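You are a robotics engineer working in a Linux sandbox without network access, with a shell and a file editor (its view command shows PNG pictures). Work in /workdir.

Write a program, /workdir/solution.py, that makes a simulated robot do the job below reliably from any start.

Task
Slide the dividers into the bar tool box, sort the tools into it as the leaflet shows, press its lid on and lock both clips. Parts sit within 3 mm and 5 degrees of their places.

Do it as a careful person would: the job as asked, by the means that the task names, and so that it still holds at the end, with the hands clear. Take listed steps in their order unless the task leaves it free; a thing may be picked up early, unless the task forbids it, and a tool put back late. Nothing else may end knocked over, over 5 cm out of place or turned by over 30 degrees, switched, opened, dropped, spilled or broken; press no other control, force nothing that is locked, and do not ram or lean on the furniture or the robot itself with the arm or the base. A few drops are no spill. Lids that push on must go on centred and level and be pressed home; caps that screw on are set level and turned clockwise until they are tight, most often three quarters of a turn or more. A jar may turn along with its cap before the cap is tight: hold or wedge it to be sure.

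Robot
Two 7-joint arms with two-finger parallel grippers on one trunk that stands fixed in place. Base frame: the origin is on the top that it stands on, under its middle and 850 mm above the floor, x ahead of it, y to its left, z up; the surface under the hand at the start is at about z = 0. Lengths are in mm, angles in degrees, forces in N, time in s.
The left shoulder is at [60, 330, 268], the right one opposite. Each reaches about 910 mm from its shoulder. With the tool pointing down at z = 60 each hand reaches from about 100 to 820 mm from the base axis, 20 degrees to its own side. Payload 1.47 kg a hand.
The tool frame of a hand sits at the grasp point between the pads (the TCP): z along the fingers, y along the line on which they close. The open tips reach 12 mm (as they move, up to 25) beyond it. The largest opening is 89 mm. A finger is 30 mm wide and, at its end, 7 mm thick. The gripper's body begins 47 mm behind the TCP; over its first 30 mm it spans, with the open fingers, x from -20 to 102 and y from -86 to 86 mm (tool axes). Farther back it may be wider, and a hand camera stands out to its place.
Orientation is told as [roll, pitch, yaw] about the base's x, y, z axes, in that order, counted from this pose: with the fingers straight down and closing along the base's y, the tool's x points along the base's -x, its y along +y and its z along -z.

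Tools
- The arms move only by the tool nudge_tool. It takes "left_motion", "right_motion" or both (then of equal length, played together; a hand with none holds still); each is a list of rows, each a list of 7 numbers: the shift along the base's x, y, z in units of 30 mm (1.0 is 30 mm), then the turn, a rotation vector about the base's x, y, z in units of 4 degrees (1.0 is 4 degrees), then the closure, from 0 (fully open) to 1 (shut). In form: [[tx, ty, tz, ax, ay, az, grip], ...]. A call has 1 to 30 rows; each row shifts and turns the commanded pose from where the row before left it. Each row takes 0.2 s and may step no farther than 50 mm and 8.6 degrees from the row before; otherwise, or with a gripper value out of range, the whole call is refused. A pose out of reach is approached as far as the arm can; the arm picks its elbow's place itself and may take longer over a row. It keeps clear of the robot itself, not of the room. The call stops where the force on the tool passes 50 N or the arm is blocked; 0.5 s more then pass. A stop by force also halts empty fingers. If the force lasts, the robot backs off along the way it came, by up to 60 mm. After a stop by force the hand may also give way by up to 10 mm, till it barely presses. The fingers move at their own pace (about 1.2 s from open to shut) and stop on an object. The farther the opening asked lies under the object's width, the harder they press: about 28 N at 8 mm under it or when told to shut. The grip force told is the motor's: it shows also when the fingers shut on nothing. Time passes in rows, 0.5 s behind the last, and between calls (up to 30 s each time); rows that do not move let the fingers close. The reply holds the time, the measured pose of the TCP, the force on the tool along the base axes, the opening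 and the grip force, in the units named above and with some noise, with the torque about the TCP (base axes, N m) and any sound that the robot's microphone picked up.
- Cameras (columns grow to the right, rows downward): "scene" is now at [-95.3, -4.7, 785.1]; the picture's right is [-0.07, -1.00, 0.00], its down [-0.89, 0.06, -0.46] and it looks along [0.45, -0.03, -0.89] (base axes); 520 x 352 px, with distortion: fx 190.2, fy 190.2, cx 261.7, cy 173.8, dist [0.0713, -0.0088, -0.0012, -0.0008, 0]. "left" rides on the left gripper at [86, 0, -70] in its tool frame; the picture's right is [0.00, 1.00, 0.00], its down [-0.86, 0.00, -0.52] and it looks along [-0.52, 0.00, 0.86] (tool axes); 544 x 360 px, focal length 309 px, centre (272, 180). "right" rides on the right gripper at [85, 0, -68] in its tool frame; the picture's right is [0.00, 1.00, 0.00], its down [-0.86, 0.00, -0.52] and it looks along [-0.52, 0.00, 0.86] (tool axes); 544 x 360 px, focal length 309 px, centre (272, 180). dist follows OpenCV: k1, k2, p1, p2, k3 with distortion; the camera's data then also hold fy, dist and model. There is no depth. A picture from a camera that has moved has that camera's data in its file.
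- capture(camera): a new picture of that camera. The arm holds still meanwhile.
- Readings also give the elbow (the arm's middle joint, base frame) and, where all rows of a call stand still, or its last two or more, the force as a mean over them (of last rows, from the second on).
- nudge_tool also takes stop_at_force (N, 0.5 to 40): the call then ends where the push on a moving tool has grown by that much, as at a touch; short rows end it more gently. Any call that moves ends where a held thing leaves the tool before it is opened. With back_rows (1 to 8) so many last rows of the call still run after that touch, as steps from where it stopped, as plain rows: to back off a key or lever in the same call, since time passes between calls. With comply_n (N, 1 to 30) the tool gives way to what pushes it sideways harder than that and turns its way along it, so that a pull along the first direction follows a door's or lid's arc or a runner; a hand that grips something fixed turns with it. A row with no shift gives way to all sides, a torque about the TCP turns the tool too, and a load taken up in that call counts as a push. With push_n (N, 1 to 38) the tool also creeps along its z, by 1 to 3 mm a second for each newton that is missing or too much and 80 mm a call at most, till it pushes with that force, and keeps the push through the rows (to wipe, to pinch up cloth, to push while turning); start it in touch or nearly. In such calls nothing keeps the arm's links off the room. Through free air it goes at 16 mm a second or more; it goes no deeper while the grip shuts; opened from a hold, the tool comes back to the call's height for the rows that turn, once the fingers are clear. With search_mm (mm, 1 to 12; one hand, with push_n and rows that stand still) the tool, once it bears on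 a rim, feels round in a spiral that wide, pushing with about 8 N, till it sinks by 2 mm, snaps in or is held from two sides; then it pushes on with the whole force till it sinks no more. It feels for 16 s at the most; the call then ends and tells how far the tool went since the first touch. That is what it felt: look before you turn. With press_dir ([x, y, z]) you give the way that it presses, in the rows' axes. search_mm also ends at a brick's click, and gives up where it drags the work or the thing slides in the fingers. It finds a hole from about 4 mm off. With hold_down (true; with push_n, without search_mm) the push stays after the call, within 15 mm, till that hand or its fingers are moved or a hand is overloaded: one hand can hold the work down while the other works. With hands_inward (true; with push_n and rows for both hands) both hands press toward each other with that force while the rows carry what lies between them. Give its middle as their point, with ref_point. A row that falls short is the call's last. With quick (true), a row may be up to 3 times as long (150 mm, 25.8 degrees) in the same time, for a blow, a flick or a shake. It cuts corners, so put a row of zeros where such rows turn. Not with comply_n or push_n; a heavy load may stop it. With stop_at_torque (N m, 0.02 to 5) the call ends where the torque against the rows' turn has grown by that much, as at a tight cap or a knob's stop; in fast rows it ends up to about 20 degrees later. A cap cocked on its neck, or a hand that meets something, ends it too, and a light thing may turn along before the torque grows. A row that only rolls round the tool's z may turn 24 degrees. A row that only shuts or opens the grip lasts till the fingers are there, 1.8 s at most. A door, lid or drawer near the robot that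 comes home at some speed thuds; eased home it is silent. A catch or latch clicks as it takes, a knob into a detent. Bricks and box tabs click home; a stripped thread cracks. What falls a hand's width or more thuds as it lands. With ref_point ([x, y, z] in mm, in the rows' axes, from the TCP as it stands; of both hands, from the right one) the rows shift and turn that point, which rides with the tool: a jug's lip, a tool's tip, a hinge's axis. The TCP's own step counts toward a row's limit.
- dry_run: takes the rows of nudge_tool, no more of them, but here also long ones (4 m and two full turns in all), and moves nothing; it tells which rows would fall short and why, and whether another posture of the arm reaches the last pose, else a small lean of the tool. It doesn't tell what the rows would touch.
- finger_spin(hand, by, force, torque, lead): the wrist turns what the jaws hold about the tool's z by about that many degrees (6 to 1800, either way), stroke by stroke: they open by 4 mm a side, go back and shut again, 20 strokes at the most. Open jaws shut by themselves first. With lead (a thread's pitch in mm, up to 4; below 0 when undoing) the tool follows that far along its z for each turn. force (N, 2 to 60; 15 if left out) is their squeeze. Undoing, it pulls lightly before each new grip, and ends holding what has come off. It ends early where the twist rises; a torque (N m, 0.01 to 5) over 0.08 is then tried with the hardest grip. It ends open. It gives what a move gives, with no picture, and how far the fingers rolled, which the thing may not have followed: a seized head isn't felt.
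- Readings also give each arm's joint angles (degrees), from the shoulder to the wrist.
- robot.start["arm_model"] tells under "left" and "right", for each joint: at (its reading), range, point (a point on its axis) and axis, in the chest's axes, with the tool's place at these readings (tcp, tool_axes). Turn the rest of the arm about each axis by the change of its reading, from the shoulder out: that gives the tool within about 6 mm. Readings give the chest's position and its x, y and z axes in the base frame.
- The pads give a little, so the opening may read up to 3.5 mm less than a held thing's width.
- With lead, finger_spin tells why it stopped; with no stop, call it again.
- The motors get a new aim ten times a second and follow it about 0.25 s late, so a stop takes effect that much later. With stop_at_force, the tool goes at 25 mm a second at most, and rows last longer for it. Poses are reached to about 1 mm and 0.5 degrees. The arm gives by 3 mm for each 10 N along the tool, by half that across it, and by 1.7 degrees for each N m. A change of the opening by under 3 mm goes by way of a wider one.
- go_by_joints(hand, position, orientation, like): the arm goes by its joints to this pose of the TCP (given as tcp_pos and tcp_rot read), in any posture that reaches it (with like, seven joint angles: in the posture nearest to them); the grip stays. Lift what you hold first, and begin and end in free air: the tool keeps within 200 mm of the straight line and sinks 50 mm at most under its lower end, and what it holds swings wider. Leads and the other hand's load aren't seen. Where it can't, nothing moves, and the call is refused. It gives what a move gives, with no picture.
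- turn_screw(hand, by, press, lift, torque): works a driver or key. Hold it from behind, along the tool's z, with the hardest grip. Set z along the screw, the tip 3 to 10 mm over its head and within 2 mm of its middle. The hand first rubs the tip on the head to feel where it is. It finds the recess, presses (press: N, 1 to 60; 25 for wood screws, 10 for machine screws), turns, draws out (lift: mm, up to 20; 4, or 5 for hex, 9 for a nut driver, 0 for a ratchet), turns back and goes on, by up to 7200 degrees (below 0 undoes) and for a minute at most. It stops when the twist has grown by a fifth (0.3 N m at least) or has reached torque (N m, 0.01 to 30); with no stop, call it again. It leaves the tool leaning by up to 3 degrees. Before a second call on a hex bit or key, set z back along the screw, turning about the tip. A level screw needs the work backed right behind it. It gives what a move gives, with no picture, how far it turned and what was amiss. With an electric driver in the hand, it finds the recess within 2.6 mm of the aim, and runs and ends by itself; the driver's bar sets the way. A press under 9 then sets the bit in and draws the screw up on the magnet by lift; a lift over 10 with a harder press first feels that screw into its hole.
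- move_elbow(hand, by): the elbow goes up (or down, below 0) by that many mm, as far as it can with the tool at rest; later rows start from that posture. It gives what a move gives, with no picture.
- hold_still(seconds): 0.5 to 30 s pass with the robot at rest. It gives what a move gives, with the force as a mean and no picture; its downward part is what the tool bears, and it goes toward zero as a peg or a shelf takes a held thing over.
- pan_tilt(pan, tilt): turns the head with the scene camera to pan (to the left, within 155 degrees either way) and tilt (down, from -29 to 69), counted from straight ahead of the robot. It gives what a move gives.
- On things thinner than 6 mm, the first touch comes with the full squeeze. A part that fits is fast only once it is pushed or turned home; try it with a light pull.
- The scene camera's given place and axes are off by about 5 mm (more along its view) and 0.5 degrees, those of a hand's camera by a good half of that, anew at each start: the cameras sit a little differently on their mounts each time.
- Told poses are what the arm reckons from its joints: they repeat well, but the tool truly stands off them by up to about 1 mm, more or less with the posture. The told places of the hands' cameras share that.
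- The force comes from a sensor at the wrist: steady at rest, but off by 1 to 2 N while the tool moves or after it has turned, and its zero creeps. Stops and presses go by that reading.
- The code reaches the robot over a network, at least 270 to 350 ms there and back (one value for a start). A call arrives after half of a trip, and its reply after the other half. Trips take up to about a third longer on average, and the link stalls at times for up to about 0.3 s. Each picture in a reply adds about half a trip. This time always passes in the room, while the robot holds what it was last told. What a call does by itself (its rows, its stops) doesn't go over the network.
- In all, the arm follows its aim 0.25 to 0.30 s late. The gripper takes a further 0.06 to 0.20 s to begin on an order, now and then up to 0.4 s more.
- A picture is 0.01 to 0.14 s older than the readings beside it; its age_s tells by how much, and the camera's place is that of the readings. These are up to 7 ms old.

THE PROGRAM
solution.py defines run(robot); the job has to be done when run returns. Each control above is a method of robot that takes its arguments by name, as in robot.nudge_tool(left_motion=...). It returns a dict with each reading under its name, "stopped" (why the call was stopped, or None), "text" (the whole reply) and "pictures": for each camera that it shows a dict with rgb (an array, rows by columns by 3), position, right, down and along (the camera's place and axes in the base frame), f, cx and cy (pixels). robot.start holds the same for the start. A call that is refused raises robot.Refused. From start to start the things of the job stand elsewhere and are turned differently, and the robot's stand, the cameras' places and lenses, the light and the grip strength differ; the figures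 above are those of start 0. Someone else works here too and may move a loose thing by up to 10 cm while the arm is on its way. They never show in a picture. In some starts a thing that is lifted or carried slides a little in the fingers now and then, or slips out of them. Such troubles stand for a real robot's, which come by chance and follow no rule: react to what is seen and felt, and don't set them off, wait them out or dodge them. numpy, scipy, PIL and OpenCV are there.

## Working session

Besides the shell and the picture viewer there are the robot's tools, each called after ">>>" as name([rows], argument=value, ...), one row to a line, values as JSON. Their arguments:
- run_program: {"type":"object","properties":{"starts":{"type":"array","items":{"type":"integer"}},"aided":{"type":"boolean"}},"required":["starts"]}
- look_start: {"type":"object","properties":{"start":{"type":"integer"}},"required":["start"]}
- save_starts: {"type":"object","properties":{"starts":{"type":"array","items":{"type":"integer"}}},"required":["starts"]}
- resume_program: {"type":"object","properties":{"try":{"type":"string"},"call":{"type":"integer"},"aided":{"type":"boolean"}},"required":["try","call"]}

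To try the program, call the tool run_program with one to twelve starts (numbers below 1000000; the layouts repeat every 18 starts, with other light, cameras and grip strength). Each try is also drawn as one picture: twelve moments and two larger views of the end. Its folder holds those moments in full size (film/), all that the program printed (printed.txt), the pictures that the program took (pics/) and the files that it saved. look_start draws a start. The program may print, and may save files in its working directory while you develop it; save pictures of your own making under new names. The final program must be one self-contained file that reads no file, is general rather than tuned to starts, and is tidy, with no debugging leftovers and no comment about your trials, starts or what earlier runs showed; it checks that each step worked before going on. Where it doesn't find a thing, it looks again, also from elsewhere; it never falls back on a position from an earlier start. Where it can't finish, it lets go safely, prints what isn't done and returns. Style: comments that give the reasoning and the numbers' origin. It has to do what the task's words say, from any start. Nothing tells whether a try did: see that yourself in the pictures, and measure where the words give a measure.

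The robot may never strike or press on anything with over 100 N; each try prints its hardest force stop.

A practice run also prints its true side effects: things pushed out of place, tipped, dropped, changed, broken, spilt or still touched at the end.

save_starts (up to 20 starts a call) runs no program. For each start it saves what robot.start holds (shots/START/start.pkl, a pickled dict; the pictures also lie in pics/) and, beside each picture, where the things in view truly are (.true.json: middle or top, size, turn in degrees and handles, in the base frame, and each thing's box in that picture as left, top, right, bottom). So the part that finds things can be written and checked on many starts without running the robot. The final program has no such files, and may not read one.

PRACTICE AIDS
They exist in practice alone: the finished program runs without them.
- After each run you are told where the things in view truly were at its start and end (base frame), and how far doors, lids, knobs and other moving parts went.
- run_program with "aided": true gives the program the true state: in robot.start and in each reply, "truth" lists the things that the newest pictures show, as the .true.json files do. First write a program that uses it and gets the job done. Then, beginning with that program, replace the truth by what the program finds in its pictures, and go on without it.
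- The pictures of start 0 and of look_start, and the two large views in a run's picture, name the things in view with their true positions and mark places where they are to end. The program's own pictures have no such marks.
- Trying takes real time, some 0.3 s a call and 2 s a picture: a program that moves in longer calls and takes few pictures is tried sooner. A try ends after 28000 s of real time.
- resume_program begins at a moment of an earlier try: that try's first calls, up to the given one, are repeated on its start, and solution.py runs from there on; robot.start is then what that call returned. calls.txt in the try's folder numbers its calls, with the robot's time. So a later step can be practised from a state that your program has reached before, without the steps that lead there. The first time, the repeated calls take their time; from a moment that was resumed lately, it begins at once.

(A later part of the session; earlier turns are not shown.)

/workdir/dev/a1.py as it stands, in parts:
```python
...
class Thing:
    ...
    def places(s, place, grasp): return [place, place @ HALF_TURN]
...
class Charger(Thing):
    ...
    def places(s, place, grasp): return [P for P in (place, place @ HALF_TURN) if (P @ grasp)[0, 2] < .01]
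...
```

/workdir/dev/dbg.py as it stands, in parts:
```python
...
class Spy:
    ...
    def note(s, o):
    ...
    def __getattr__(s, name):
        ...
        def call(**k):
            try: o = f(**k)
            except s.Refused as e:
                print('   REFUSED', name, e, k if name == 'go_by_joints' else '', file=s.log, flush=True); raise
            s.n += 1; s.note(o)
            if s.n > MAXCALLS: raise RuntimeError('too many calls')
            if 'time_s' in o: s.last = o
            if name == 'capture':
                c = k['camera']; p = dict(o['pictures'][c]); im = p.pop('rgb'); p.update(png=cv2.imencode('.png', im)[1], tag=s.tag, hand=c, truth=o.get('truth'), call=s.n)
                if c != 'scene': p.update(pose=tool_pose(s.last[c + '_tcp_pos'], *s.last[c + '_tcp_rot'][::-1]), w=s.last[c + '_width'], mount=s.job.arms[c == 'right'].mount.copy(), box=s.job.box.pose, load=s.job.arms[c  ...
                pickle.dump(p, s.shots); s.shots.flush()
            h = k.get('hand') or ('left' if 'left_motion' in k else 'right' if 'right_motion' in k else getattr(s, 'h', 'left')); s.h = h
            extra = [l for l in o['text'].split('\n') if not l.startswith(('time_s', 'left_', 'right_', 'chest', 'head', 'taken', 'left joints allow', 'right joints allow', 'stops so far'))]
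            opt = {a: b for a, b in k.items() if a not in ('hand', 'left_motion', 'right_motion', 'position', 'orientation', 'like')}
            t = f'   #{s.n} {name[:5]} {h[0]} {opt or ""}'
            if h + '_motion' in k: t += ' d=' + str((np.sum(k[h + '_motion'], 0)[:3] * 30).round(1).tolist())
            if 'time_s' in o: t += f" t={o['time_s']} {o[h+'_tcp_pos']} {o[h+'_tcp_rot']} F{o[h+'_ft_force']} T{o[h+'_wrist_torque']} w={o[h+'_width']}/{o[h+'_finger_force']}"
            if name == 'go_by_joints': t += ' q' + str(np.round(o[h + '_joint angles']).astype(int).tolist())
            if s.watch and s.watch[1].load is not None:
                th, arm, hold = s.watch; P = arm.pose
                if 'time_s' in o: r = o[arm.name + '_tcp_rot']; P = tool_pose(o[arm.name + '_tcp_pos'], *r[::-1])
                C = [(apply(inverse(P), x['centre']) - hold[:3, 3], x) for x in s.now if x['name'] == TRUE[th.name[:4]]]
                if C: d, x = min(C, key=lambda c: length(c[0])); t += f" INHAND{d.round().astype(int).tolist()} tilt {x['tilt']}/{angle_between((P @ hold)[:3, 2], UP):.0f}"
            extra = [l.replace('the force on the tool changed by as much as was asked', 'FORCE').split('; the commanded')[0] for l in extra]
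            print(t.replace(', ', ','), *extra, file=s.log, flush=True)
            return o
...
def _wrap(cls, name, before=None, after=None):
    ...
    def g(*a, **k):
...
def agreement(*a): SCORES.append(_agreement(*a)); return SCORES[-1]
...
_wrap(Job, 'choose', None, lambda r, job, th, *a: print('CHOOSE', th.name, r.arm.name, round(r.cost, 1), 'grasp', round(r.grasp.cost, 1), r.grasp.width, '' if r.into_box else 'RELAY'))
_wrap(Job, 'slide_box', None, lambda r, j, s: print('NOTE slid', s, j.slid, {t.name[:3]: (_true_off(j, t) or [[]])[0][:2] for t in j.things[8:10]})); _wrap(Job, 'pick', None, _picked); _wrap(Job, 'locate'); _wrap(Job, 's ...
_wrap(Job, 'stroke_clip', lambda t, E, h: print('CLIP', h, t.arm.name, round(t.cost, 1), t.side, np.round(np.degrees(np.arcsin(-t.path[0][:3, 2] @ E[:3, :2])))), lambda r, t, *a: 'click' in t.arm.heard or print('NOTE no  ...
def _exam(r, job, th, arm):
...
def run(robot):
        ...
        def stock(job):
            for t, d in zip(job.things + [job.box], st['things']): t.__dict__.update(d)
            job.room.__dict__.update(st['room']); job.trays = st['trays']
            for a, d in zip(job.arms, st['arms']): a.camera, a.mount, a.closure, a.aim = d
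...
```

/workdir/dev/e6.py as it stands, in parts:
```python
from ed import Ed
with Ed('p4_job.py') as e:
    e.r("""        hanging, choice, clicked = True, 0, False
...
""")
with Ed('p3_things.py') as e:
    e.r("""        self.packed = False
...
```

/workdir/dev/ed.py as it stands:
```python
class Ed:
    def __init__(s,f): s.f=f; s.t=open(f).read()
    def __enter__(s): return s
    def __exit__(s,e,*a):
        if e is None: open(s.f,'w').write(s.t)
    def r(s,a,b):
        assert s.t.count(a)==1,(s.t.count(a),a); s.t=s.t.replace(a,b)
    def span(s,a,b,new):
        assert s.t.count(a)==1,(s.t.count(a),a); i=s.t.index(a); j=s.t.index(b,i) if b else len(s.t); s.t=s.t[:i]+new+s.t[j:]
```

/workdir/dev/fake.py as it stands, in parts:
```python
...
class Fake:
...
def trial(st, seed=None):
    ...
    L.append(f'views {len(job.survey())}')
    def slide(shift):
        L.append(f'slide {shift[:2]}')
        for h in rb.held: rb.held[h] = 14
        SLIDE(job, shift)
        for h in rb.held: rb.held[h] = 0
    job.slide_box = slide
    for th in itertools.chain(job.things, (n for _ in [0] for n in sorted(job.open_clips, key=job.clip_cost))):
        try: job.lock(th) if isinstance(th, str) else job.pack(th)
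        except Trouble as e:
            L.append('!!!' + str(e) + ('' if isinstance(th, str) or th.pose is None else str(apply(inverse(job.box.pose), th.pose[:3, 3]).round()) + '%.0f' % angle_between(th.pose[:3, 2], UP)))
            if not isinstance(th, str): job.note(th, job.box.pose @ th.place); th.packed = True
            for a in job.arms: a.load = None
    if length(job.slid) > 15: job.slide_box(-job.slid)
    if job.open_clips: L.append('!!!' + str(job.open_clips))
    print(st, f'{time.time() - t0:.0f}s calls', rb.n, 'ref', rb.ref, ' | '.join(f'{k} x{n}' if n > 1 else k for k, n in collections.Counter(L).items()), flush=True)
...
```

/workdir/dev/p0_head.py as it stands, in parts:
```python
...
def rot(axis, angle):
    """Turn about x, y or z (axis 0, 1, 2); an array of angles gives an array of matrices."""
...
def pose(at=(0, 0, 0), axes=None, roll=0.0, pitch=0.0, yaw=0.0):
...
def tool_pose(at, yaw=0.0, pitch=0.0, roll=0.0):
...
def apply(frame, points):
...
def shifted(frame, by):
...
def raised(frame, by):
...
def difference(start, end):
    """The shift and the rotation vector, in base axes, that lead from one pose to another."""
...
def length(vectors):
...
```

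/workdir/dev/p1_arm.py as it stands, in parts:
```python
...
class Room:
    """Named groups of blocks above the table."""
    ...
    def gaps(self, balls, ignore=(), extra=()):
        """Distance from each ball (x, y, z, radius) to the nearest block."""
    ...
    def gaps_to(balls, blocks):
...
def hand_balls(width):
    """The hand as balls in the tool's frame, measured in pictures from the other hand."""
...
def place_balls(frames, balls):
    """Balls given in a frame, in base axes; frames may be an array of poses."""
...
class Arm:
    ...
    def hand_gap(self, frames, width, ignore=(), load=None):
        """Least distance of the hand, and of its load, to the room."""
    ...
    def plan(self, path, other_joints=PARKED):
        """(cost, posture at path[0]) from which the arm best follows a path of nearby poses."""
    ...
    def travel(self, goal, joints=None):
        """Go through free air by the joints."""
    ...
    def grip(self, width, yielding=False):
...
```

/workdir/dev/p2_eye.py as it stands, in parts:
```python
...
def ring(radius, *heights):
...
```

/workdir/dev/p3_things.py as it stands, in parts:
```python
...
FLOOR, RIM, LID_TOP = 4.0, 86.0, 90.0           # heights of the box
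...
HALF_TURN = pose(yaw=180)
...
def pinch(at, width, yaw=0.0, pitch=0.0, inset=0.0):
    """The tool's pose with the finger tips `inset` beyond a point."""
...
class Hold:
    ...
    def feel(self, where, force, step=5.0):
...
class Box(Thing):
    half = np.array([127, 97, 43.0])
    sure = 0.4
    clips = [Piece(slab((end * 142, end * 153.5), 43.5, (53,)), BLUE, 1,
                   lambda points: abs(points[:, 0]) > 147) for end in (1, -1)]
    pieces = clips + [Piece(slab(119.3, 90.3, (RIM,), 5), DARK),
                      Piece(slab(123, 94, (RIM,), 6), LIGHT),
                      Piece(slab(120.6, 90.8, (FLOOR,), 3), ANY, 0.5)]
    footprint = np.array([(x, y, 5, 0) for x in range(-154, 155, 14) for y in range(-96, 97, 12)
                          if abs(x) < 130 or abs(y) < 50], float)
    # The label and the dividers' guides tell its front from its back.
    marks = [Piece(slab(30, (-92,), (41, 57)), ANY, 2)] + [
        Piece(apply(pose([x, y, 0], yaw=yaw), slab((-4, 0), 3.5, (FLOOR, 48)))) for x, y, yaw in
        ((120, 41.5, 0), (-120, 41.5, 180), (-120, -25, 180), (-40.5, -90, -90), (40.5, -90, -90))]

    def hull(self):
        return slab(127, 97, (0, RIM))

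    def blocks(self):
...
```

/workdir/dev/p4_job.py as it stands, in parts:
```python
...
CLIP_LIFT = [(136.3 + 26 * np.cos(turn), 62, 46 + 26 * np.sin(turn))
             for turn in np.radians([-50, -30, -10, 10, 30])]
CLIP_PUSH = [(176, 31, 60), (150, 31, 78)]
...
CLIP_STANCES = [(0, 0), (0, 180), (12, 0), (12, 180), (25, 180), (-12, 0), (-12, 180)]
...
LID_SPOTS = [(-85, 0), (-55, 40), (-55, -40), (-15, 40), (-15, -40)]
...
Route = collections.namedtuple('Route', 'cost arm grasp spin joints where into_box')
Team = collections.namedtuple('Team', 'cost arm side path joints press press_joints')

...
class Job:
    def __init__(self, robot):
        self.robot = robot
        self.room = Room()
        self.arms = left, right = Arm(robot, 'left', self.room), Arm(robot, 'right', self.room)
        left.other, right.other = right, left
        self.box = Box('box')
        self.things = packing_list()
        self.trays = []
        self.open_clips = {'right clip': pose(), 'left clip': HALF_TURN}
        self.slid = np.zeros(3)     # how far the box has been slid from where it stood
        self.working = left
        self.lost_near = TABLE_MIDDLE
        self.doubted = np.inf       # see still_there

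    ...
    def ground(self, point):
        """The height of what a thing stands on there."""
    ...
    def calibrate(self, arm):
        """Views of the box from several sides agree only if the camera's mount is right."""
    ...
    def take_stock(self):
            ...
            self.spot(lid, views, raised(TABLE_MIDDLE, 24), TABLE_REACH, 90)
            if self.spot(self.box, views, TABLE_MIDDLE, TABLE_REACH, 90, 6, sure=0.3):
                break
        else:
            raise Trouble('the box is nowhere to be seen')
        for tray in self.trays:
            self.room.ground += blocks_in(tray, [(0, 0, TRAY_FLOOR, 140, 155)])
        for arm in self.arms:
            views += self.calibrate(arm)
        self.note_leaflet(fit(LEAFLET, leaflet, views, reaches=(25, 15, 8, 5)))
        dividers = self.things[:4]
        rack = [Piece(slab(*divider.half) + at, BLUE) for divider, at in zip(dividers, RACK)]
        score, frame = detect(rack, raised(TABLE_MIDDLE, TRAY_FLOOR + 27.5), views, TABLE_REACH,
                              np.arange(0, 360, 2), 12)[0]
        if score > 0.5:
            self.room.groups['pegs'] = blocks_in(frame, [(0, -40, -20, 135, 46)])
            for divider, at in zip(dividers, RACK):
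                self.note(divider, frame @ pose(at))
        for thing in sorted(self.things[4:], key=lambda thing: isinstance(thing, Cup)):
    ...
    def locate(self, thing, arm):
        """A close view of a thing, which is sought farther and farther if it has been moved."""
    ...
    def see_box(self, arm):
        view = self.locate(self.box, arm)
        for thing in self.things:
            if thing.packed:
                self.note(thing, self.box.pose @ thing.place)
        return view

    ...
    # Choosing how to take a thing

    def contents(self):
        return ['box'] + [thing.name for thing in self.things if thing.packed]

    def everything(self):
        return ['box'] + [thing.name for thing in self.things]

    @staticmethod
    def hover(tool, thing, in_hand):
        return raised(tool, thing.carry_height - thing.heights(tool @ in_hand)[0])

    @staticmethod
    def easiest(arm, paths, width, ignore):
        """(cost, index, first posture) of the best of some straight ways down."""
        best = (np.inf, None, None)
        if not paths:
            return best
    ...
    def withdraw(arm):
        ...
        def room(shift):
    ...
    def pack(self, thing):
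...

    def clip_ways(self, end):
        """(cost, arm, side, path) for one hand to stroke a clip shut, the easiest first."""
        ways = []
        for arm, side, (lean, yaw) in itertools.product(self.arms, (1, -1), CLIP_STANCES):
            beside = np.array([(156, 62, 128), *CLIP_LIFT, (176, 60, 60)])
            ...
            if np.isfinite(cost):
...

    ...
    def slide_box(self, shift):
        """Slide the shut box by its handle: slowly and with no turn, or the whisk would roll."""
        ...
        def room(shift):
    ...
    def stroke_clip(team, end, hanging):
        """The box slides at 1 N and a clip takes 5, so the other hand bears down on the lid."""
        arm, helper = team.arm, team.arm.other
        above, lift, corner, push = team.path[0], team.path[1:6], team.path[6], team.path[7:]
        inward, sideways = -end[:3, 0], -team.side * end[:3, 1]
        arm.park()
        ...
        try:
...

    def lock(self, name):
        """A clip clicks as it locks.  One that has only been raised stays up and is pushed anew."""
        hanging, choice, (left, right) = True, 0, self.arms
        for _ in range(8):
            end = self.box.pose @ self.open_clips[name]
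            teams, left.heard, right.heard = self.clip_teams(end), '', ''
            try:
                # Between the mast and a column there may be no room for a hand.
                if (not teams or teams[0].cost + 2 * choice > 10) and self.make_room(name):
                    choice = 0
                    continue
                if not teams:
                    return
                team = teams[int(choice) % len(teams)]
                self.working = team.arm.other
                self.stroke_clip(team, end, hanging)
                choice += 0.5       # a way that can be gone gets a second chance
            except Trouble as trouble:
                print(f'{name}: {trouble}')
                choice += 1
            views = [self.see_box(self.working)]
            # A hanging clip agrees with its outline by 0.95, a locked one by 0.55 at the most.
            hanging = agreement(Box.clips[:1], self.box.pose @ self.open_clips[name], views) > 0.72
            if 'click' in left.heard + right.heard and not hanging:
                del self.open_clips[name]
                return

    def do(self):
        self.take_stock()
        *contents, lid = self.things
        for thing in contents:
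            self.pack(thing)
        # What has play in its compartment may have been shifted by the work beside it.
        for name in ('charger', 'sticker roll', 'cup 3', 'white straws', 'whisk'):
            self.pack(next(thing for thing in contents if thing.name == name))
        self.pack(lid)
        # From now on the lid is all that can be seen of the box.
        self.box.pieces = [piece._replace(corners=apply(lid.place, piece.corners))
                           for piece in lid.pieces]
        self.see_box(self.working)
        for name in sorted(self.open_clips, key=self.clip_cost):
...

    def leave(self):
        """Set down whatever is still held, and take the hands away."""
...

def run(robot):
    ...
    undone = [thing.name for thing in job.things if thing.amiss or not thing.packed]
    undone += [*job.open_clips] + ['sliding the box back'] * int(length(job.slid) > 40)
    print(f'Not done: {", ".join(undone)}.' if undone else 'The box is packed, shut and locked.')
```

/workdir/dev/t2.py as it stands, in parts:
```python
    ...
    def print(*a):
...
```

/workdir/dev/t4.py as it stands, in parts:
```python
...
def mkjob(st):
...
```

```bash
cd /workdir/dev; cat > t14.py <<'E'
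from t4 import *
import glob,re
job=mkjob(14); M=job.room.groups['mast']; out=[]; ref=[]
for f in glob.glob('../runs/0[34][0-9]_start*/log.txt'):
    w={'l':89,'r':89}
    for l in open(f):
        m=re.match(r"\s+#(\d+) (\w+) (\w).* t=\S+ (\[.*?\]) (\[.*?\]) F.* w=([-\d.]+)/",l)
        if m:
            p=eval(m[4]); w[m[3]]=float(m[6])
            if np.hypot(p[0],p[1])<230:
                r=eval(m[5]); hb=place_balls(tool_pose(p,*r[::-1]),hand_balls(float(m[6]))); g=Room.gaps_to(hb,M)
                if g.min()<24 or 'reach' in l: out.append((round(g.min()),f[8:20],m[1],m[2],p,hb[g.argmin()].round().tolist(),'SHORT' if 'reach' in l else ''))
        elif 'REFUSED' in l and '{' in l:
            k=eval(l[l.index('{'):]); 
            hb=place_balls(tool_pose(k['position'],*k['orientation'][::-1]),hand_balls(w[k['hand'][0]])); g=Room.gaps_to(hb,M)
            ref.append((round(g.min()),f[8:20],k['hand'],tuple(np.round(k['position']).astype(int).tolist()),tuple(hb[g.argmin()].round().tolist())))
seen=set()
for o in sorted(out):
    k=(o[1],o[3],o[6],o[5][3])
    if k not in seen: seen.add(k); print(*o)
print()
for r,n in sorted(collections.Counter(ref).items())[:25]: print(n,*r)
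E
python3 t14.py | cut -c1-170 | head -70
```

```text
4 037_start38/ 306 nudge [154.2, 24.1, 22.4] [70.0, 50.0, 95.0, 21.0] 
6 040_start68/ 567 nudge [60.7, -86.9, 83.7] [78.0, -36.0, 116.0, 9.0] 
7 040_start71/ 182 nudge [108.6, -26.5, 49.4] [99.0, 4.0, 117.0, 21.0] 
7 041_start68/ 546 nudge [60.4, -89.1, 84.3] [76.0, -38.0, 117.0, 9.0] 
8 040_start56/ 264 nudge [96.6, 122.9, 48.7] [45.0, 51.0, 121.0, 21.0] 
9 040_start66/ 176 nudge [56.7, 119.6, 45.0] [53.0, 43.0, 84.0, 9.0] 
9 041_start66/ 172 nudge [56.6, 119.9, 44.5] [53.0, 43.0, 84.0, 9.0] 
9 042_start53/ 230 nudge [110.4, -27.4, 49.4] [101.0, 3.0, 117.0, 21.0] 
10 041_start86/ 607 nudge [54.8, -64.0, 84.4] [67.0, -28.0, 126.0, 8.0] 
11 033_start14/ 516 nudge [61.4, -93.9, 52.3] [44.0, -51.0, 95.0, 9.0] 
11 040_start71/ 184 nudge [108.8, -26.9, 63.2] [90.0, 4.0, 100.0, 7.0] 
11 041_start86/ 575 nudge [52.4, -67.2, 85.5] [66.0, -23.0, 128.0, 9.0] 
12 040_start70/ 454 nudge [100.1, 4.1, 83.5] [91.0, 1.0, 105.0, 7.0] 
13 034_start1/l 426 nudge [83.3, -92.4, 84.6] [87.0, -39.0, 117.0, 9.0] 
13 040_start55/ 453 nudge [80.4, -94.8, 84.9] [84.0, -41.0, 117.0, 9.0] 
13 042_start51/ 256 nudge [175.1, 103.2, 82.6] [106.0, 15.0, 100.0, 21.0] 
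14 042_start53/ 232 nudge [111.0, -27.6, 63.3] [93.0, 3.0, 100.0, 7.0] 
15 045_start110 212 nudge [101.1, -56.8, 50.2] [69.0, -60.0, 117.0, 21.0] 
16 036_start38/ 202 nudge [101.8, -57.2, 50.4] [69.0, -60.0, 117.0, 21.0] 
17 033_start16/ 517 nudge [107.2, -10.6, 83.6] [95.0, -26.0, 113.0, 7.0] 
17 041_start86/ 609 nudge [71.8, -69.2, 88.3] [73.0, -41.0, 126.0, 7.0] 
17 042_start43/ 816 nudge [98.5, 108.9, 38.0] [97.0, 50.0, 114.0, 19.0] 
17 042_start49/ 452 nudge [39.3, 133.3, 56.1] [-1.0, 67.0, 107.0, 9.0] 
18 033_start16/ 514 nudge [132.9, 13.5, 49.7] [95.0, 23.0, 138.0, 19.0] 
18 037_start36/ 492 nudge [88.6, 33.9, 57.3] [97.0, 52.0, 122.0, 21.0] 
18 041_start85/ 272 nudge [40.8, 134.3, 56.5] [0.0, 68.0, 108.0, 9.0] 
18 041_start85/ 274 nudge [40.8, 134.5, 70.2] [106.0, 43.0, 89.0, 21.0] 
18 042_start49/ 450 nudge [39.4, 133.7, 99.0] [105.0, 43.0, 117.0, 21.0] 
18 045_start115 452 nudge [110.0, -51.5, 49.5] [111.0, -19.0, 116.0, 21.0] 
19 032_start7/l 412 nudge [106.9, -49.7, 52.7] [108.0, -32.0, 125.0, 21.0] 
19 034_start13/ 242 nudge [39.7, 135.1, 56.9] [-0.0, 69.0, 109.0, 9.0] 
19 034_start13/ 244 nudge [39.8, 135.6, 70.6] [106.0, 45.0, 89.0, 21.0] 
19 040_start61/ 475 nudge [110.3, -57.1, 51.8] [111.0, -25.0, 119.0, 21.0] 
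19 042_start43/ 920 nudge [93.5, 127.2, 57.6] [83.0, 50.0, 109.0, 9.0] 
19 045_start115 454 nudge [101.6, -59.8, 81.3] [94.0, -33.0, 119.0, 7.0] 
19 045_start124 263 nudge [60.1, 88.9, 99.4] [71.0, 48.0, 88.0, 4.0] 
19 045_start124 477 nudge [132.6, -30.1, 49.7] [94.0, -34.0, 138.0, 19.0] 
20 032_start16/ 264 nudge [62.6, 89.8, 100.4] [74.0, 49.0, 89.0, 4.0] 
20 033_start16/ 275 nudge [62.3, 89.6, 100.0] [73.0, 49.0, 89.0, 4.0] 
20 037_start38/ 247 nudge [149.0, 18.8, 22.4] [111.0, 27.0, 111.0, 19.0] 
20 037_start38/ 385 nudge [102.2, -58.2, 93.0] [76.0, -49.0, 105.0, 4.0] 
20 040_start56/ 220 nudge [100.6, -57.9, 91.9] [74.0, -48.0, 93.0, 4.0] 
20 040_start61/ 478 nudge [88.4, -81.6, 86.5] [89.0, -35.0, 129.0, 9.0] 
20 040_start70/ 458 nudge [108.9, 0.5, 101.7] [95.0, -4.0, 82.0, 4.0] 
20 042_start49/ 431 nudge [114.3, 31.1, 58.7] [75.0, 31.0, 147.0, 19.0] 
20 045_start110 210 nudge [101.3, -57.5, 92.0] [75.0, -48.0, 93.0, 4.0] 
20 045_start110 214 nudge [101.0, -56.7, 64.7] [78.0, -51.0, 84.0, 7.0] 
20 045_start115 456 nudge [89.1, -83.3, 85.8] [89.0, -37.0, 129.0, 9.0] 
21 034_start13/ 221 nudge [114.8, 32.9, 59.1] [76.0, 33.0, 147.0, 19.0] 
21 036_start38/ 200 nudge [102.9, -58.7, 92.4] [76.0, -49.0, 94.0, 4.0] 
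21 036_start38/ 204 nudge [101.9, -58.0, 64.3] [71.0, -53.0, 93.0, 7.0] 
21 037_start38/ 389 nudge [103.6, -58.5, 64.6] [73.0, -53.0, 93.0, 7.0] 
21 040_start54/ 244 nudge [91.6, 34.3, 58.3] [100.0, 52.0, 123.0, 21.0] 
21 040_start61/ 476 nudge [101.8, -63.2, 83.1] [94.0, -36.0, 121.0, 7.0] 
21 040_start70/ 451 nudge [125.7, 17.0, 49.9] [93.0, 44.0, 136.0, 19.0] 
21 041_start85/ 251 nudge [116.3, 32.8, 58.9] [77.0, 33.0, 147.0, 19.0] 
21 041_start86/ 610 nudge [67.6, -67.6, 102.6] [31.0, -55.0, 191.0, 19.0] 
22 037_start36/ 494 nudge [88.3, 33.4, 71.3] [96.0, 3.0, 76.0, 4.0] 
22 040_start56/ 224 nudge [100.6, -58.9, 65.2] [78.0, -53.0, 85.0, 7.0] 
23 045_start124 265 nudge [60.2, 89.4, 58.7] [93.0, 47.0, 95.0, 7.0] 
23 045_start127 457 nudge [137.2, 15.7, 51.6] [99.0, 19.0, 140.0, 19.0] 
24 035_start4/l 173 nudge [105.9, 81.1, 129.0] [88.0, 42.0, 123.0, 4.0] 
24 040_start54/ 246 nudge [91.7, 34.4, 72.7] [66.0, 51.0, 78.0, 4.0] 
24 042_start36/ 338 nudge [91.4, 36.5, 71.2] [58.0, 48.0, 60.0, 4.0] 
136 040_start55/ 184 nudge [150.2, -153.7, 162.4] [157.0, -66.0, 234.0, 21.0] SHORT
139 034_start1/l 184 nudge [153.9, -155.6, 164.1] [160.0, -68.0, 236.0, 21.0] SHORT
142 032_start1/l 218 nudge [152.6, -152.3, 170.5] [150.0, -140.0, 149.0, 4.0] SHORT

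1 30 042_start46/ left (-11, 124, 226) (-8.0, 74.0, 328.0, 21.0)
2 36 042_start46/ left (28, 115, 198) (28.0, 63.0, 300.0, 21.0)
```

```bash
cd /workdir/dev; cat > w2.py <<'E'
import glob,re,numpy as np,sys
np.set_printoptions(precision=0,suppress=True)
for f in sorted(sum((glob.glob(f'../runs/0{r}_start*/log.txt') for r in sys.argv[1:]),[])):
    P=[];last=None;arm=[]
    for l in open(f):
        m=re.match(r'SPOT box True.*?\[(.*?)\] err \[(.*?)\]',l)
        if m: last=(np.array(m[1].split(),float)-np.array(m[2].split(),float))[:2]
        if re.match('STEP (lid|left clip|right clip)',l) or re.match('STEP whisk',l) and not P: P.append(last)
        if l.startswith('CLIP'): arm.append(l.split()[2][0])
    P.append(last); D=np.diff(P,axis=0)
    if len(D)==4: print(f[8:20],int(re.findall(r'start(\d+)',f)[0])%18,*D,''.join(arm),round(np.linalg.norm(D[1:].sum(0))))
E
python3 w2.py 40 41 45
```

```text
040_start54/ 0 [ 2. -1.] [ 0. -0.] [1. 2.] [ 0. -0.] rl 2
040_start55/ 1 [-1. -1.] [ 0. -3.] [-1.  3.] [ 4. -0.] lr 3
040_start56/ 2 [ 2. -2.] [ 1. -2.] [0. 1.] [-0.  0.] rl 2
040_start57/ 3 [-0.  0.] [ 1. -0.] [ 4. -1.] [ 0. -1.] rl 5
040_start58/ 4 [1. 1.] [-0.  0.] [-0. -1.] [1. 1.] lr 1
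040_start60/ 6 [0. 0.] [ 0. -0.] [-1. -1.] [2. 0.] rr 2
040_start61/ 7 [-0.  0.] [1. 2.] [3. 0.] [0. 1.] ll 5
040_start65/ 11 [ 1. -2.] [1. 3.] [0. 2.] [0. 0.] rrl 5
040_start68/ 14 [-2. -1.] [ 0. -1.] [0. 1.] [-0.  3.] rl 3
040_start70/ 16 [ 0. -2.] [1. 0.] [-5. -2.] [ 3. -1.] rr 2
040_start71/ 17 [-0. -0.] [-2.  2.] [1. 2.] [ 2. -1.] rl 3
041_start66/ 12 [-1. -2.] [-1. -0.] [-0.  2.] [2. 0.] rl 2
041_start68/ 14 [-2. -0.] [0. 1.] [ 1. -1.] [-0.  1.] rl 2
041_start77/ 5 [-0. -7.] [ 1. -1.] [1. 1.] [ 2. -1.] rl 3
041_start80/ 8 [-2.  0.] [-0. -2.] [ 2. -4.] [-2. -0.] rrrr 6
041_start81/ 9 [-1.  3.] [1. 2.] [-0. -2.] [3. 2.] ll 4
041_start82/ 10 [-2.  3.] [0. 1.] [ 2. -1.] [-2. -0.] rr 1
041_start85/ 13 [-0.  0.] [-1.  0.] [-1.  1.] [ 1. -2.] rl 0
041_start86/ 14 [0. 0.] [1. 0.] [6. 1.] [-3. -2.] llr 4
041_start87/ 15 [-0. -2.] [1. 3.] [ 1. -0.] [-0. -1.] rl 3
041_start98/ 8 [-0.  1.] [1. 1.] [ 1. -2.] [-1. -3.] rrr 4
045_start110 2 [-1. -1.] [ 1. -2.] [ 0. -1.] [1. 1.] lr 3
045_start111 3 [-1.  0.] [1. 1.] [-2.  0.] [ 4. -1.] rr 3
045_start112 4 [0. 2.] [2. 0.] [1. 0.] [-1. -2.] rl 2
045_start113 5 [1. 0.] [-2. -0.] [1. 2.] [-1. -1.] rl 2
045_start114 6 [2. 0.] [-0. -0.] [ 2. -0.] [-0. -1.] rr 2
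045_start115 7 [-3. -0.] [1. 0.] [-0.  1.] [ 2. -1.] ll 3
045_start116 8 [2. 2.] [2. 1.] [-2. -2.] [ 2. -2.] rrrr 4
045_start117 9 [1. 1.] [-0.  2.] [1. 1.] [-0.  0.] ll 3
045_start122 14 [-0. -0.] [-1. -0.] [-0.  1.] [6. 0.] rl 5
045_start124 16 [4. 0.] [ 1. -0.] [-0.  0.] [ 2. -3.] ll 4
045_start127 1 [ 2. -1.] [ 2. -0.] [-2.  3.] [15.  7.] ll 16
045_start140 14 [-2. -0.] [1. 0.] [0. 0.] [4. 0.] rl 6
```

```bash
cd /workdir/dev; grep -l "box moved" ../runs/0*/log.txt | head; cat > e7.py <<'E'
from ed import Ed
with Ed('p4_job.py') as e:
    e.span("    def clip_ways(self, end):", "    @staticmethod\n    def stroke_clip", '''    def clip_ways(self, end, failed):
        """(cost, way, path) for one hand to stroke a clip shut, the easiest first."""
        options = []
        for way in itertools.starmap(Way, itertools.product(self.arms, (1, -1), CLIP_STANCES)):
            arm, side, (lean, yaw) = way
            beside = np.array([(156, 62, 128), *CLIP_LIFT, (176, 60, 60)])
            beside -= (0, lean / 2.4, lean / 7)     # leaning fingers touch it with their very tips
            tips = pose(roll=-side * lean) @ pinch([0, 0, 0], 0, yaw)
            path = end @ [pose([x, side * y, z]) @ tips for x, y, z in [*beside, *CLIP_PUSH]]
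            gap = arm.hand_gap(path, 0, self.everything()).min()
            cost = arm.plan(path[[0, 1, -1]])[0] if gap > 4 else np.inf
            if np.isfinite(cost):
                cost += (max(lean / 2, -2 * lean) + max(30 - gap, 0)) / 10
                cost += 2 * (failed.count(way) + sum(other.arm is arm for other in failed))
                options.append((cost, way, path))
        return sorted(options, key=by_first)

    def clip_team(self, end, failed=()):
        """The best way to stroke a clip, with a pose in which the other hand steadies the box."""
        best = Team(np.inf, *[None] * 5)
        for own_cost, way, path in self.clip_ways(end, failed):
            if own_cost + 1 > best.cost:
                break
            helper, stroking, options = way.arm.other, way.arm.plan(path[-1:])[1], []
            for (x, y), yaw, pitch in itertools.product(LID_SPOTS, range(0, 360, 90), (0, 25, -25)):
                press = end @ pinch([x, y, LID_TOP + abs(pitch) / 4], 0, yaw, pitch)
                if helper.hand_gap(press, 0, self.everything()) > 10:
                    cost, joints = helper.plan([raised(press, 60), press], stroking)
                    if np.isfinite(cost):
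                        cost += (abs(pitch) - x + abs(y - 31 * way.side) / 2) / 25
                        options.append((cost, press, joints))
            for cost, press, joints in sorted(options, key=by_first)[:3]:
                beside, first = way.arm.plan(path[[0, 1, -1]], joints)
                if own_cost + cost + beside < best.cost:
                    best = Team(own_cost + cost + beside, way, path, first, press, joints)
        return best

    def handy_pose(self):
        """Where the box had best stand for its nearer clip, which may be close to the mast.

        Things may end 50 mm and 30 degrees off their places.  The box yet creeps by up to 6 mm
        when the lid goes on, so the pose has to do with such a margin all round.
        """
        def cost(frame):
            end = min(frame, frame @ HALF_TURN, key=lambda end: end[0, 0])
            return min(self.clip_team(end).cost, 30)

        def lasting_cost(frame):
            return np.mean([cost(shifted(frame, creep)) for creep in ring(4, 0)[::6]])

        def room(frame):
            balls = place_balls(frame, Box.outline)
            return self.room.gaps(balls, self.contents(), self.room.ground[1:]).min()

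        origin = self.box.pose
        too_far = length(difference(self.home, origin)[0]) > 41
        options = [(lasting_cost(origin) + (10 if too_far else -2), origin)]
        for far, turn in ((24, 14), (37, 25)):
            if min(options, key=by_first)[0] > 6:
                frames = [shifted(self.home, rot(2, toward) @ (far, 0, 0)) @ pose(yaw=share * turn)
                          for share in (0, 0.7, -0.7, 1, -1) for toward in (0, 20, -20, 45, -45)]
                frames = [frame for frame in frames if room(frame) > min(6, room(origin) - 1)]
                options += [(lasting_cost(frame), frame) for frame in sorted(frames, key=cost)[:5]]
        return min(options, key=by_first)[1]

    def make_room(self):
        """Slide the box by its rim to where both clips can be reached."""
        origin, goal = self.box.pose, self.handy_pose()
        if goal is origin:
            return
        grasps = [pinch([x, y, RIM - 14], 4, yaw) for yaw in (0, 180)
                  for x, y in ((0, 92), (70, 92), (-70, 92), (81, -92))]
        options = [(np.inf, None, None, None)]
        for arm, grasp in itertools.product(self.arms, grasps):
            path = np.array([raised(origin @ grasp, 65), origin @ grasp, goal @ grasp])
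            if arm.hand_gap(path, 24, self.contents()).min() > 10:
                options.append((*arm.plan(path), arm, grasp))
        _, joints, arm, grasp = min(options, key=by_first)
        if arm is None:
            return
        try:
            self.see_box(arm)
            tool = self.box.pose @ grasp
            arm.grip(24)
            arm.travel(raised(tool, 65), joints)
            if arm.feel(tool, 3) < 3:
                arm.grip(0)
                arm.feel(goal @ grasp, 6, step=3)
                self.note(self.box, goal)
        except Trouble as trouble:
            print(f'box: {trouble}')
        arm.grip(24)
        self.withdraw(arm)
        self.see_box(arm)

''')
    e.r("""        arm, helper = team.arm, team.arm.other
""", """        arm, helper = team.way.arm, team.way.arm.other
""")
    e.r("-team.side * end", "-team.way.side * end")
    e.span("    def lock(self, name):", "    def leave(self):", '''    def lock(self, name):
        """A clip clicks as it locks.  One that has only been raised stays up and is pushed anew."""
        turn, hanging, failed = self.open_clips[name], True, []
        while len(failed) < 7:
            team = self.clip_team(self.box.pose @ turn, failed)
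            if team.way is None:
                break
            arm = team.way.arm
            arm.heard = ''
            try:
                self.stroke_clip(team, self.box.pose @ turn, hanging)
            except Trouble as trouble:
                print(f'{name}: {trouble}')
            views = [self.see_box(arm.other)]
            # A hanging clip agrees with its outline by 0.95, a locked one by 0.55 at the most.
            hanging = agreement(Box.clips[:1], self.box.pose @ turn, views) > 0.72
            if 'click' in arm.heard and not hanging:
                del self.open_clips[name]
                break
            failed.append(team.way)

    def do(self):
        self.take_stock()
        *contents, lid = self.things
        for thing in contents:
            if isinstance(thing, Whisk):    # it rolls whenever the box is moved
                self.make_room()
            self.pack(thing)
        self.make_room()
        # What has play in its compartment may have been shifted by the work beside it.
        for name in ('charger', 'sticker roll', 'cup 3', 'white straws', 'whisk'):
            self.pack(next(thing for thing in contents if thing.name == name))
        self.pack(lid)
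        # From now on the lid is all that can be seen of the box.
        self.box.pieces = [piece._replace(corners=apply(lid.place, piece.corners))
                           for piece in lid.pieces]
        self.see_box(self.working)
        # The nearer clip comes first, while the box stands where it was put for that one.
        for _, name in sorted((self.box.pose[0] @ turn[:, 0], name)
                              for name, turn in self.open_clips.items()):
            self.lock(name)

''')
    e.r("        self.slid = np.zeros(3)     # how far the box has been slid from where it stood", "        self.home = None            # where the box belongs")
    e.r("""    undone += [*job.open_clips] + ['sliding the box back'] * int(length(job.slid) > 40)
""", """    undone += job.open_clips
""")
    e.r("""Team = collections.namedtuple('Team', 'cost arm side path joints press press_joints')""", """Way = collections.namedtuple('Way', 'arm side stance')
Team = collections.namedtuple('Team', 'cost way path joints press press_joints')""")
    e.r("""        view = self.locate(self.box, arm)
        for thing""", """        before, view = self.box.pose, self.locate(self.box, arm)
        if length(difference(before, self.box.pose)[0]) > 40:   # someone else has put it there
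            self.home = self.box.pose
        for thing""")
    e.r("""            views += self.calibrate(arm)
""", """            views += self.calibrate(arm)
        self.home = self.box.pose
""")
with Ed('p3_things.py') as e:
    e.span("    footprint = np.array", "    # The label and", """    outline = np.array([(x, y, 5 if abs(x) < 125 else 45, 0)      # its base and its open clips
                        for x in np.linspace(-154, 154, 29) for y in np.linspace(-92, 92, 13)
                        if abs(x) < 125 or abs(y) < 50])
""")
with Ed('dbg.py') as e:
    e.span("_wrap(Job, 'slide_box'", "; _wrap(Job, 'pick'", """_wrap(Job, 'make_room', lambda j: setattr(SPY, 'b0', j.box.pose), lambda r, j: j.box.pose is SPY.b0 or print('NOTE room', *difference(j.home, j.box.pose)))""")
    e.r("t.arm.name, round(t.cost, 1), t.side,", "t.way.arm.name, round(t.cost, 1), t.way.side,"); e.r("'click' in t.arm.heard", "'click' in t.way.arm.heard")
    e.r("job.trays = st['trays']", "job.trays = st['trays']; job.home = job.box.pose")
with Ed('fake.py') as e:
    e.r("    if length(job.slid) > 15: job.slide_box(-job.slid)\n", "")
    e.span("    def slide(shift):", "        try: job.lock", """    job.home = job.box.pose; STROKE = Job.stroke_clip; crng = np.random.default_rng(seed)
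    def stroke(t, *a): L.append('%s%.0f' % (t.way.arm.name[0], t.cost)); STROKE(t, *a)
    job.stroke_clip = stroke
    for th in job.things + list(job.open_clips):
        if not isinstance(th, str) and th.name in ('whisk', 'lid'):
            b = job.box.pose; job.make_room(); b is job.box.pose or L.append(f'room {difference(job.home, job.box.pose)[0][:2]} {difference(job.home, job.box.pose)[1][2]:.0f}')
            if seed is not None: job.note(job.box, shifted(job.box.pose, crng.normal(0, 2.5, 3) * (1, 1, 0)))
""")
E
python3 e7.py; awk 'length>100 {print FILENAME": "FNR}' p?_*.py; (timeout 560 python3 fake.py 1 14 8 2>&1 | uniq | cut -c1-400 | tail -20) & (timeout 560 python3 fake.py 7 16 10 2>&1 | uniq | cut -c1-400 | tail -20); wait
```

```text
../runs/032_start1/log.txt
../runs/032_start14/log.txt
../runs/032_start16/log.txt
../runs/032_start7/log.txt
../runs/036_start43/log.txt
../runs/040_start55/log.txt
../runs/040_start61/log.txt
../runs/041_start85/log.txt
../runs/042_start46/log.txt
../runs/042_start49/log.txt
Traceback (most recent call last):
  File "/workdir/dev/fake.py", line 91, in <module>
    PICK = Job.pick; SLIDE = Job.slide_box; CLOSE = Job.close_on; import os; VERB = os.environ.get('V')
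                             ^^^^^^^^^^^^^
AttributeError: type object 'Job' has no attribute 'slide_box'. Did you mean: 'see_box'?
Traceback (most recent call last):
  File "/workdir/dev/fake.py", line 91, in <module>
    PICK = Job.pick; SLIDE = Job.slide_box; CLOSE = Job.close_on; import os; VERB = os.environ.get('V')
                             ^^^^^^^^^^^^^
AttributeError: type object 'Job' has no attribute 'slide_box'. Did you mean: 'see_box'?
```

```bash
cd /workdir/dev && ls -la && sed -n 80,130p fake.py && wc -l p*.py && cat mk.sh
```

```text
total 816
drwxr-xr-x 5 agent agent   4096 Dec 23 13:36 .
drwxr-xr-x 7 agent agent   4096 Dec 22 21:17 ..
-rw-r--r-- 1 agent agent  17117 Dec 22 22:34 a1.py
-rw-r--r-- 1 agent agent   1700 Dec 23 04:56 a2.py
-rw-r--r-- 1 agent agent   1394 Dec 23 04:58 a3.py
-rw-r--r-- 1 agent agent    898 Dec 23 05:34 a4.py
-rw-r--r-- 1 agent agent    760 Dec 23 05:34 a5.py
-rw-r--r-- 1 agent agent    679 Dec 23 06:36 a6.py
drwxr-xr-x 2 agent agent   4096 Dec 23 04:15 bak
drwxr-xr-x 2 agent agent   4096 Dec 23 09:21 bak40
drwxr-xr-x 2 agent agent   4096 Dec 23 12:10 bak43
-rw-r--r-- 1 agent agent   1970 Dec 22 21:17 base0.py
-rw-r--r-- 1 agent agent   1794 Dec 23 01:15 c1.py
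-rw-r--r-- 1 agent agent   3292 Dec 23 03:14 c2.py
-rw-r--r-- 1 agent agent   2037 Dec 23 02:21 c3.py
-rw-r--r-- 1 agent agent  10732 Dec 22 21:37 cal1.pkl
-rw-r--r-- 1 agent agent   4094 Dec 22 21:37 cal1.py
-rw-r--r-- 1 agent agent   6109 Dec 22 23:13 cal18.pkl
-rw-r--r-- 1 agent agent 225075 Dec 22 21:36 cal2.pkl
-rw-r--r-- 1 agent agent   3632 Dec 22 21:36 cal2.py
-rw-r--r-- 1 agent agent   3069 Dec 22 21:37 cal3.py
-rw-r--r-- 1 agent agent   9427 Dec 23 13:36 dbg.py
-rw-r--r-- 1 agent agent   3296 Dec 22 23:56 dbg_old.py
-rw-r--r-- 1 agent agent   7130 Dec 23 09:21 e1.py
-rw-r--r-- 1 agent agent    677 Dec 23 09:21 e2.py
-rw-r--r-- 1 agent agent   1683 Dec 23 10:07 e3.py
-rw-r--r-- 1 agent agent   3121 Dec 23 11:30 e4.py
-rw-r--r-- 1 agent agent   5222 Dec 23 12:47 e5.py
-rw-r--r-- 1 agent agent   3865 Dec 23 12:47 e6.py
-rw-r--r-- 1 agent agent   9977 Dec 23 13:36 e7.py
-rw-r--r-- 1 agent agent    402 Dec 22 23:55 ed.py
-rw-r--r-- 1 agent agent   6654 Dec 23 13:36 fake.py
-rw-r--r-- 1 agent agent   2100 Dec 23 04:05 h1.py
-rw-r--r-- 1 agent agent    368 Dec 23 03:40 h2.py
-rw-r--r-- 1 agent agent     62 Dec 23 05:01 h3.py
-rw-r--r-- 1 agent agent   1928 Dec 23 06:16 h4.py
-rw-r--r-- 1 agent agent   1120 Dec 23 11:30 h5.py
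-rw-r--r-- 1 agent agent   1686 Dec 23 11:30 h6.py
-rw-r--r-- 1 agent agent   1806 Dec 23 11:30 h7.py
-rw-r--r-- 1 agent agent   1441 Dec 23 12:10 h8.py
-rw-r--r-- 1 agent agent    852 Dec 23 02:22 jlib.py
-rw-r--r-- 1 agent agent    937 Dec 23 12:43 judge.py
-rw-r--r-- 1 agent agent   2581 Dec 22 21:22 kin0.py
-rwxr-xr-x 1 agent agent    375 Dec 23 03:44 lg
-rw-r--r-- 1 agent agent   1242 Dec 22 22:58 lib.py
-rwxr-xr-x 1 agent agent    184 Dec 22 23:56 mk.sh
-rw-r--r-- 1 agent agent   1656 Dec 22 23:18 models.py
-rwxr-xr-x 1 agent agent    608 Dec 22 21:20 mont.py
-rw-r--r-- 1 agent agent   3252 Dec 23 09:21 p0_head.py
-rw-r--r-- 1 agent agent  23706 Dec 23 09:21 p1_arm.py
-rw-r--r-- 1 agent agent  12534 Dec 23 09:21 p2_eye.py
-rw-r--r-- 1 agent agent  26645 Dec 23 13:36 p3_things.py
-rw-r--r-- 1 agent agent  47308 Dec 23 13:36 p4_job.py
-rw-r--r-- 1 agent agent   1066 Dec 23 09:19 st.py
-rwxr-xr-x 1 agent agent   1680 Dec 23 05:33 sum.py
-rwxr-xr-x 1 agent agent   1349 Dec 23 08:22 sumd.py
-rwxr-xr-x 1 agent agent    752 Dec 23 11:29 sume.py
-rw-r--r-- 1 agent agent    488 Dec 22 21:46 t1.py
-rw-r--r-- 1 agent agent    476 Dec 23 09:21 t10.py
-rw-r--r-- 1 agent agent   1066 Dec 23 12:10 t11.py
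-rw-r--r-- 1 agent agent    552 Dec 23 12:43 t12.py
-rw-r--r-- 1 agent agent    596 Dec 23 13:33 t13.py
-rw-r--r-- 1 agent agent   1200 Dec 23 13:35 t14.py
-rw-r--r-- 1 agent agent    837 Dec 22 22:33 t2.py
-rw-r--r-- 1 agent agent   1312 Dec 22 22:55 t3.py
-rw-r--r-- 1 agent agent   2164 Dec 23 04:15 t4.py
-rw-r--r-- 1 agent agent   2179 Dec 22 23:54 t5.py
-rw-r--r-- 1 agent agent    602 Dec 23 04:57 t6.py
-rw-r--r-- 1 agent agent    803 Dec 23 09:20 t9.py
-rw-r--r-- 1 agent agent  46137 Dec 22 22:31 truth18.pkl
-rw-r--r-- 1 agent agent   1397 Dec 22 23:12 v1.py
-rw-r--r-- 1 agent agent   1962 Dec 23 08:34 v10.py
-rw-r--r-- 1 agent agent    596 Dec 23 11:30 v11.py
-rw-r--r-- 1 agent agent    817 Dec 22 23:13 v2.py
-rw-r--r-- 1 agent agent   1786 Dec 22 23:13 v3.py
-rw-r--r-- 1 agent agent   1970 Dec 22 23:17 v4.py
-rw-r--r-- 1 agent agent   1243 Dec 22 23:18 v5.py
-rw-r--r-- 1 agent agent   1112 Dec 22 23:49 v6.py
-rw-r--r-- 1 agent agent    869 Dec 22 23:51 v7.py
-rw-r--r-- 1 agent agent   2212 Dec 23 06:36 v8.py
-rw-r--r-- 1 agent agent   1142 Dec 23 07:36 v9.py
-rw-r--r-- 1 agent agent   1298 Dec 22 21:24 viz.py
-rw-r--r-- 1 agent agent   1468 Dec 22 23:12 vlib.py
-rw-r--r-- 1 agent agent    619 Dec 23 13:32 w1.py
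-rw-r--r-- 1 agent agent    702 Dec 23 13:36 w2.py
-rw-r--r-- 1 agent agent   2030 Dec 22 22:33 x0.py
-rw-r--r-- 1 agent agent   1076 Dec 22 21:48 x1.py
-rw-r--r-- 1 agent agent   1295 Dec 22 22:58 x10.py
-rw-r--r-- 1 agent agent   1865 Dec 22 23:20 x11.py
-rw-r--r-- 1 agent agent   1405 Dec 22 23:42 x12.py
-rw-r--r-- 1 agent agent   2935 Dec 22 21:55 x2.py
-rw-r--r-- 1 agent agent   2049 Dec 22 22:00 x3.py
-rw-r--r-- 1 agent agent   1661 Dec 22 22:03 x4.py
-rw-r--r-- 1 agent agent   1235 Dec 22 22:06 x5.py
-rw-r--r-- 1 agent agent   1423 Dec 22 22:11 x6.py
-rw-r--r-- 1 agent agent   1420 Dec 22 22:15 x7.py
-rw-r--r-- 1 agent agent    718 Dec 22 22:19 x8.py
-rw-r--r-- 1 agent agent    840 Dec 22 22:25 x9.py
    for th in job.things + list(job.open_clips):
        if not isinstance(th, str) and th.name in ('whisk', 'lid'):
            b = job.box.pose; job.make_room(); b is job.box.pose or L.append(f'room {difference(job.home, job.box.pose)[0][:2]} {difference(job.home, job.box.pose)[1][2]:.0f}')
            if seed is not None: job.note(job.box, shifted(job.box.pose, crng.normal(0, 2.5, 3) * (1, 1, 0)))
        try: job.lock(th) if isinstance(th, str) else job.pack(th)
        except Trouble as e:
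            L.append('!!!' + str(e) + ('' if isinstance(th, str) or th.pose is None else str(apply(inverse(job.box.pose), th.pose[:3, 3]).round()) + '%.0f' % angle_between(th.pose[:3, 2], UP)))
            if not isinstance(th, str): job.note(th, job.box.pose @ th.place); th.packed = True
            for a in job.arms: a.load = None
    if job.open_clips: L.append('!!!' + str(job.open_clips))
    print(st, f'{time.time() - t0:.0f}s calls', rb.n, 'ref', rb.ref, ' | '.join(f'{k} x{n}' if n > 1 else k for k, n in collections.Counter(L).items()), flush=True)
PICK = Job.pick; SLIDE = Job.slide_box; CLOSE = Job.close_on; import os; VERB = os.environ.get('V')
if __name__ == '__main__':
    a = sys.argv[1:]; seed = None
    if a and a[0] == 'jitter': seed = int(a[1]); a = a[2:]
    for st in map(int, a) if a else range(18): trial(st, seed)
   121 p0_head.py
   456 p1_arm.py
   230 p2_eye.py
   563 p3_things.py
   949 p4_job.py
  2319 total
#!/bin/bash
# mk.sh [extra files...]
cd /workdir/dev; cat p0_head.py p2_eye.py p1_arm.py p3_things.py p4_job.py "$@" > ../solution.py; python3 -c "exec(open('../solution.py').read())"
```

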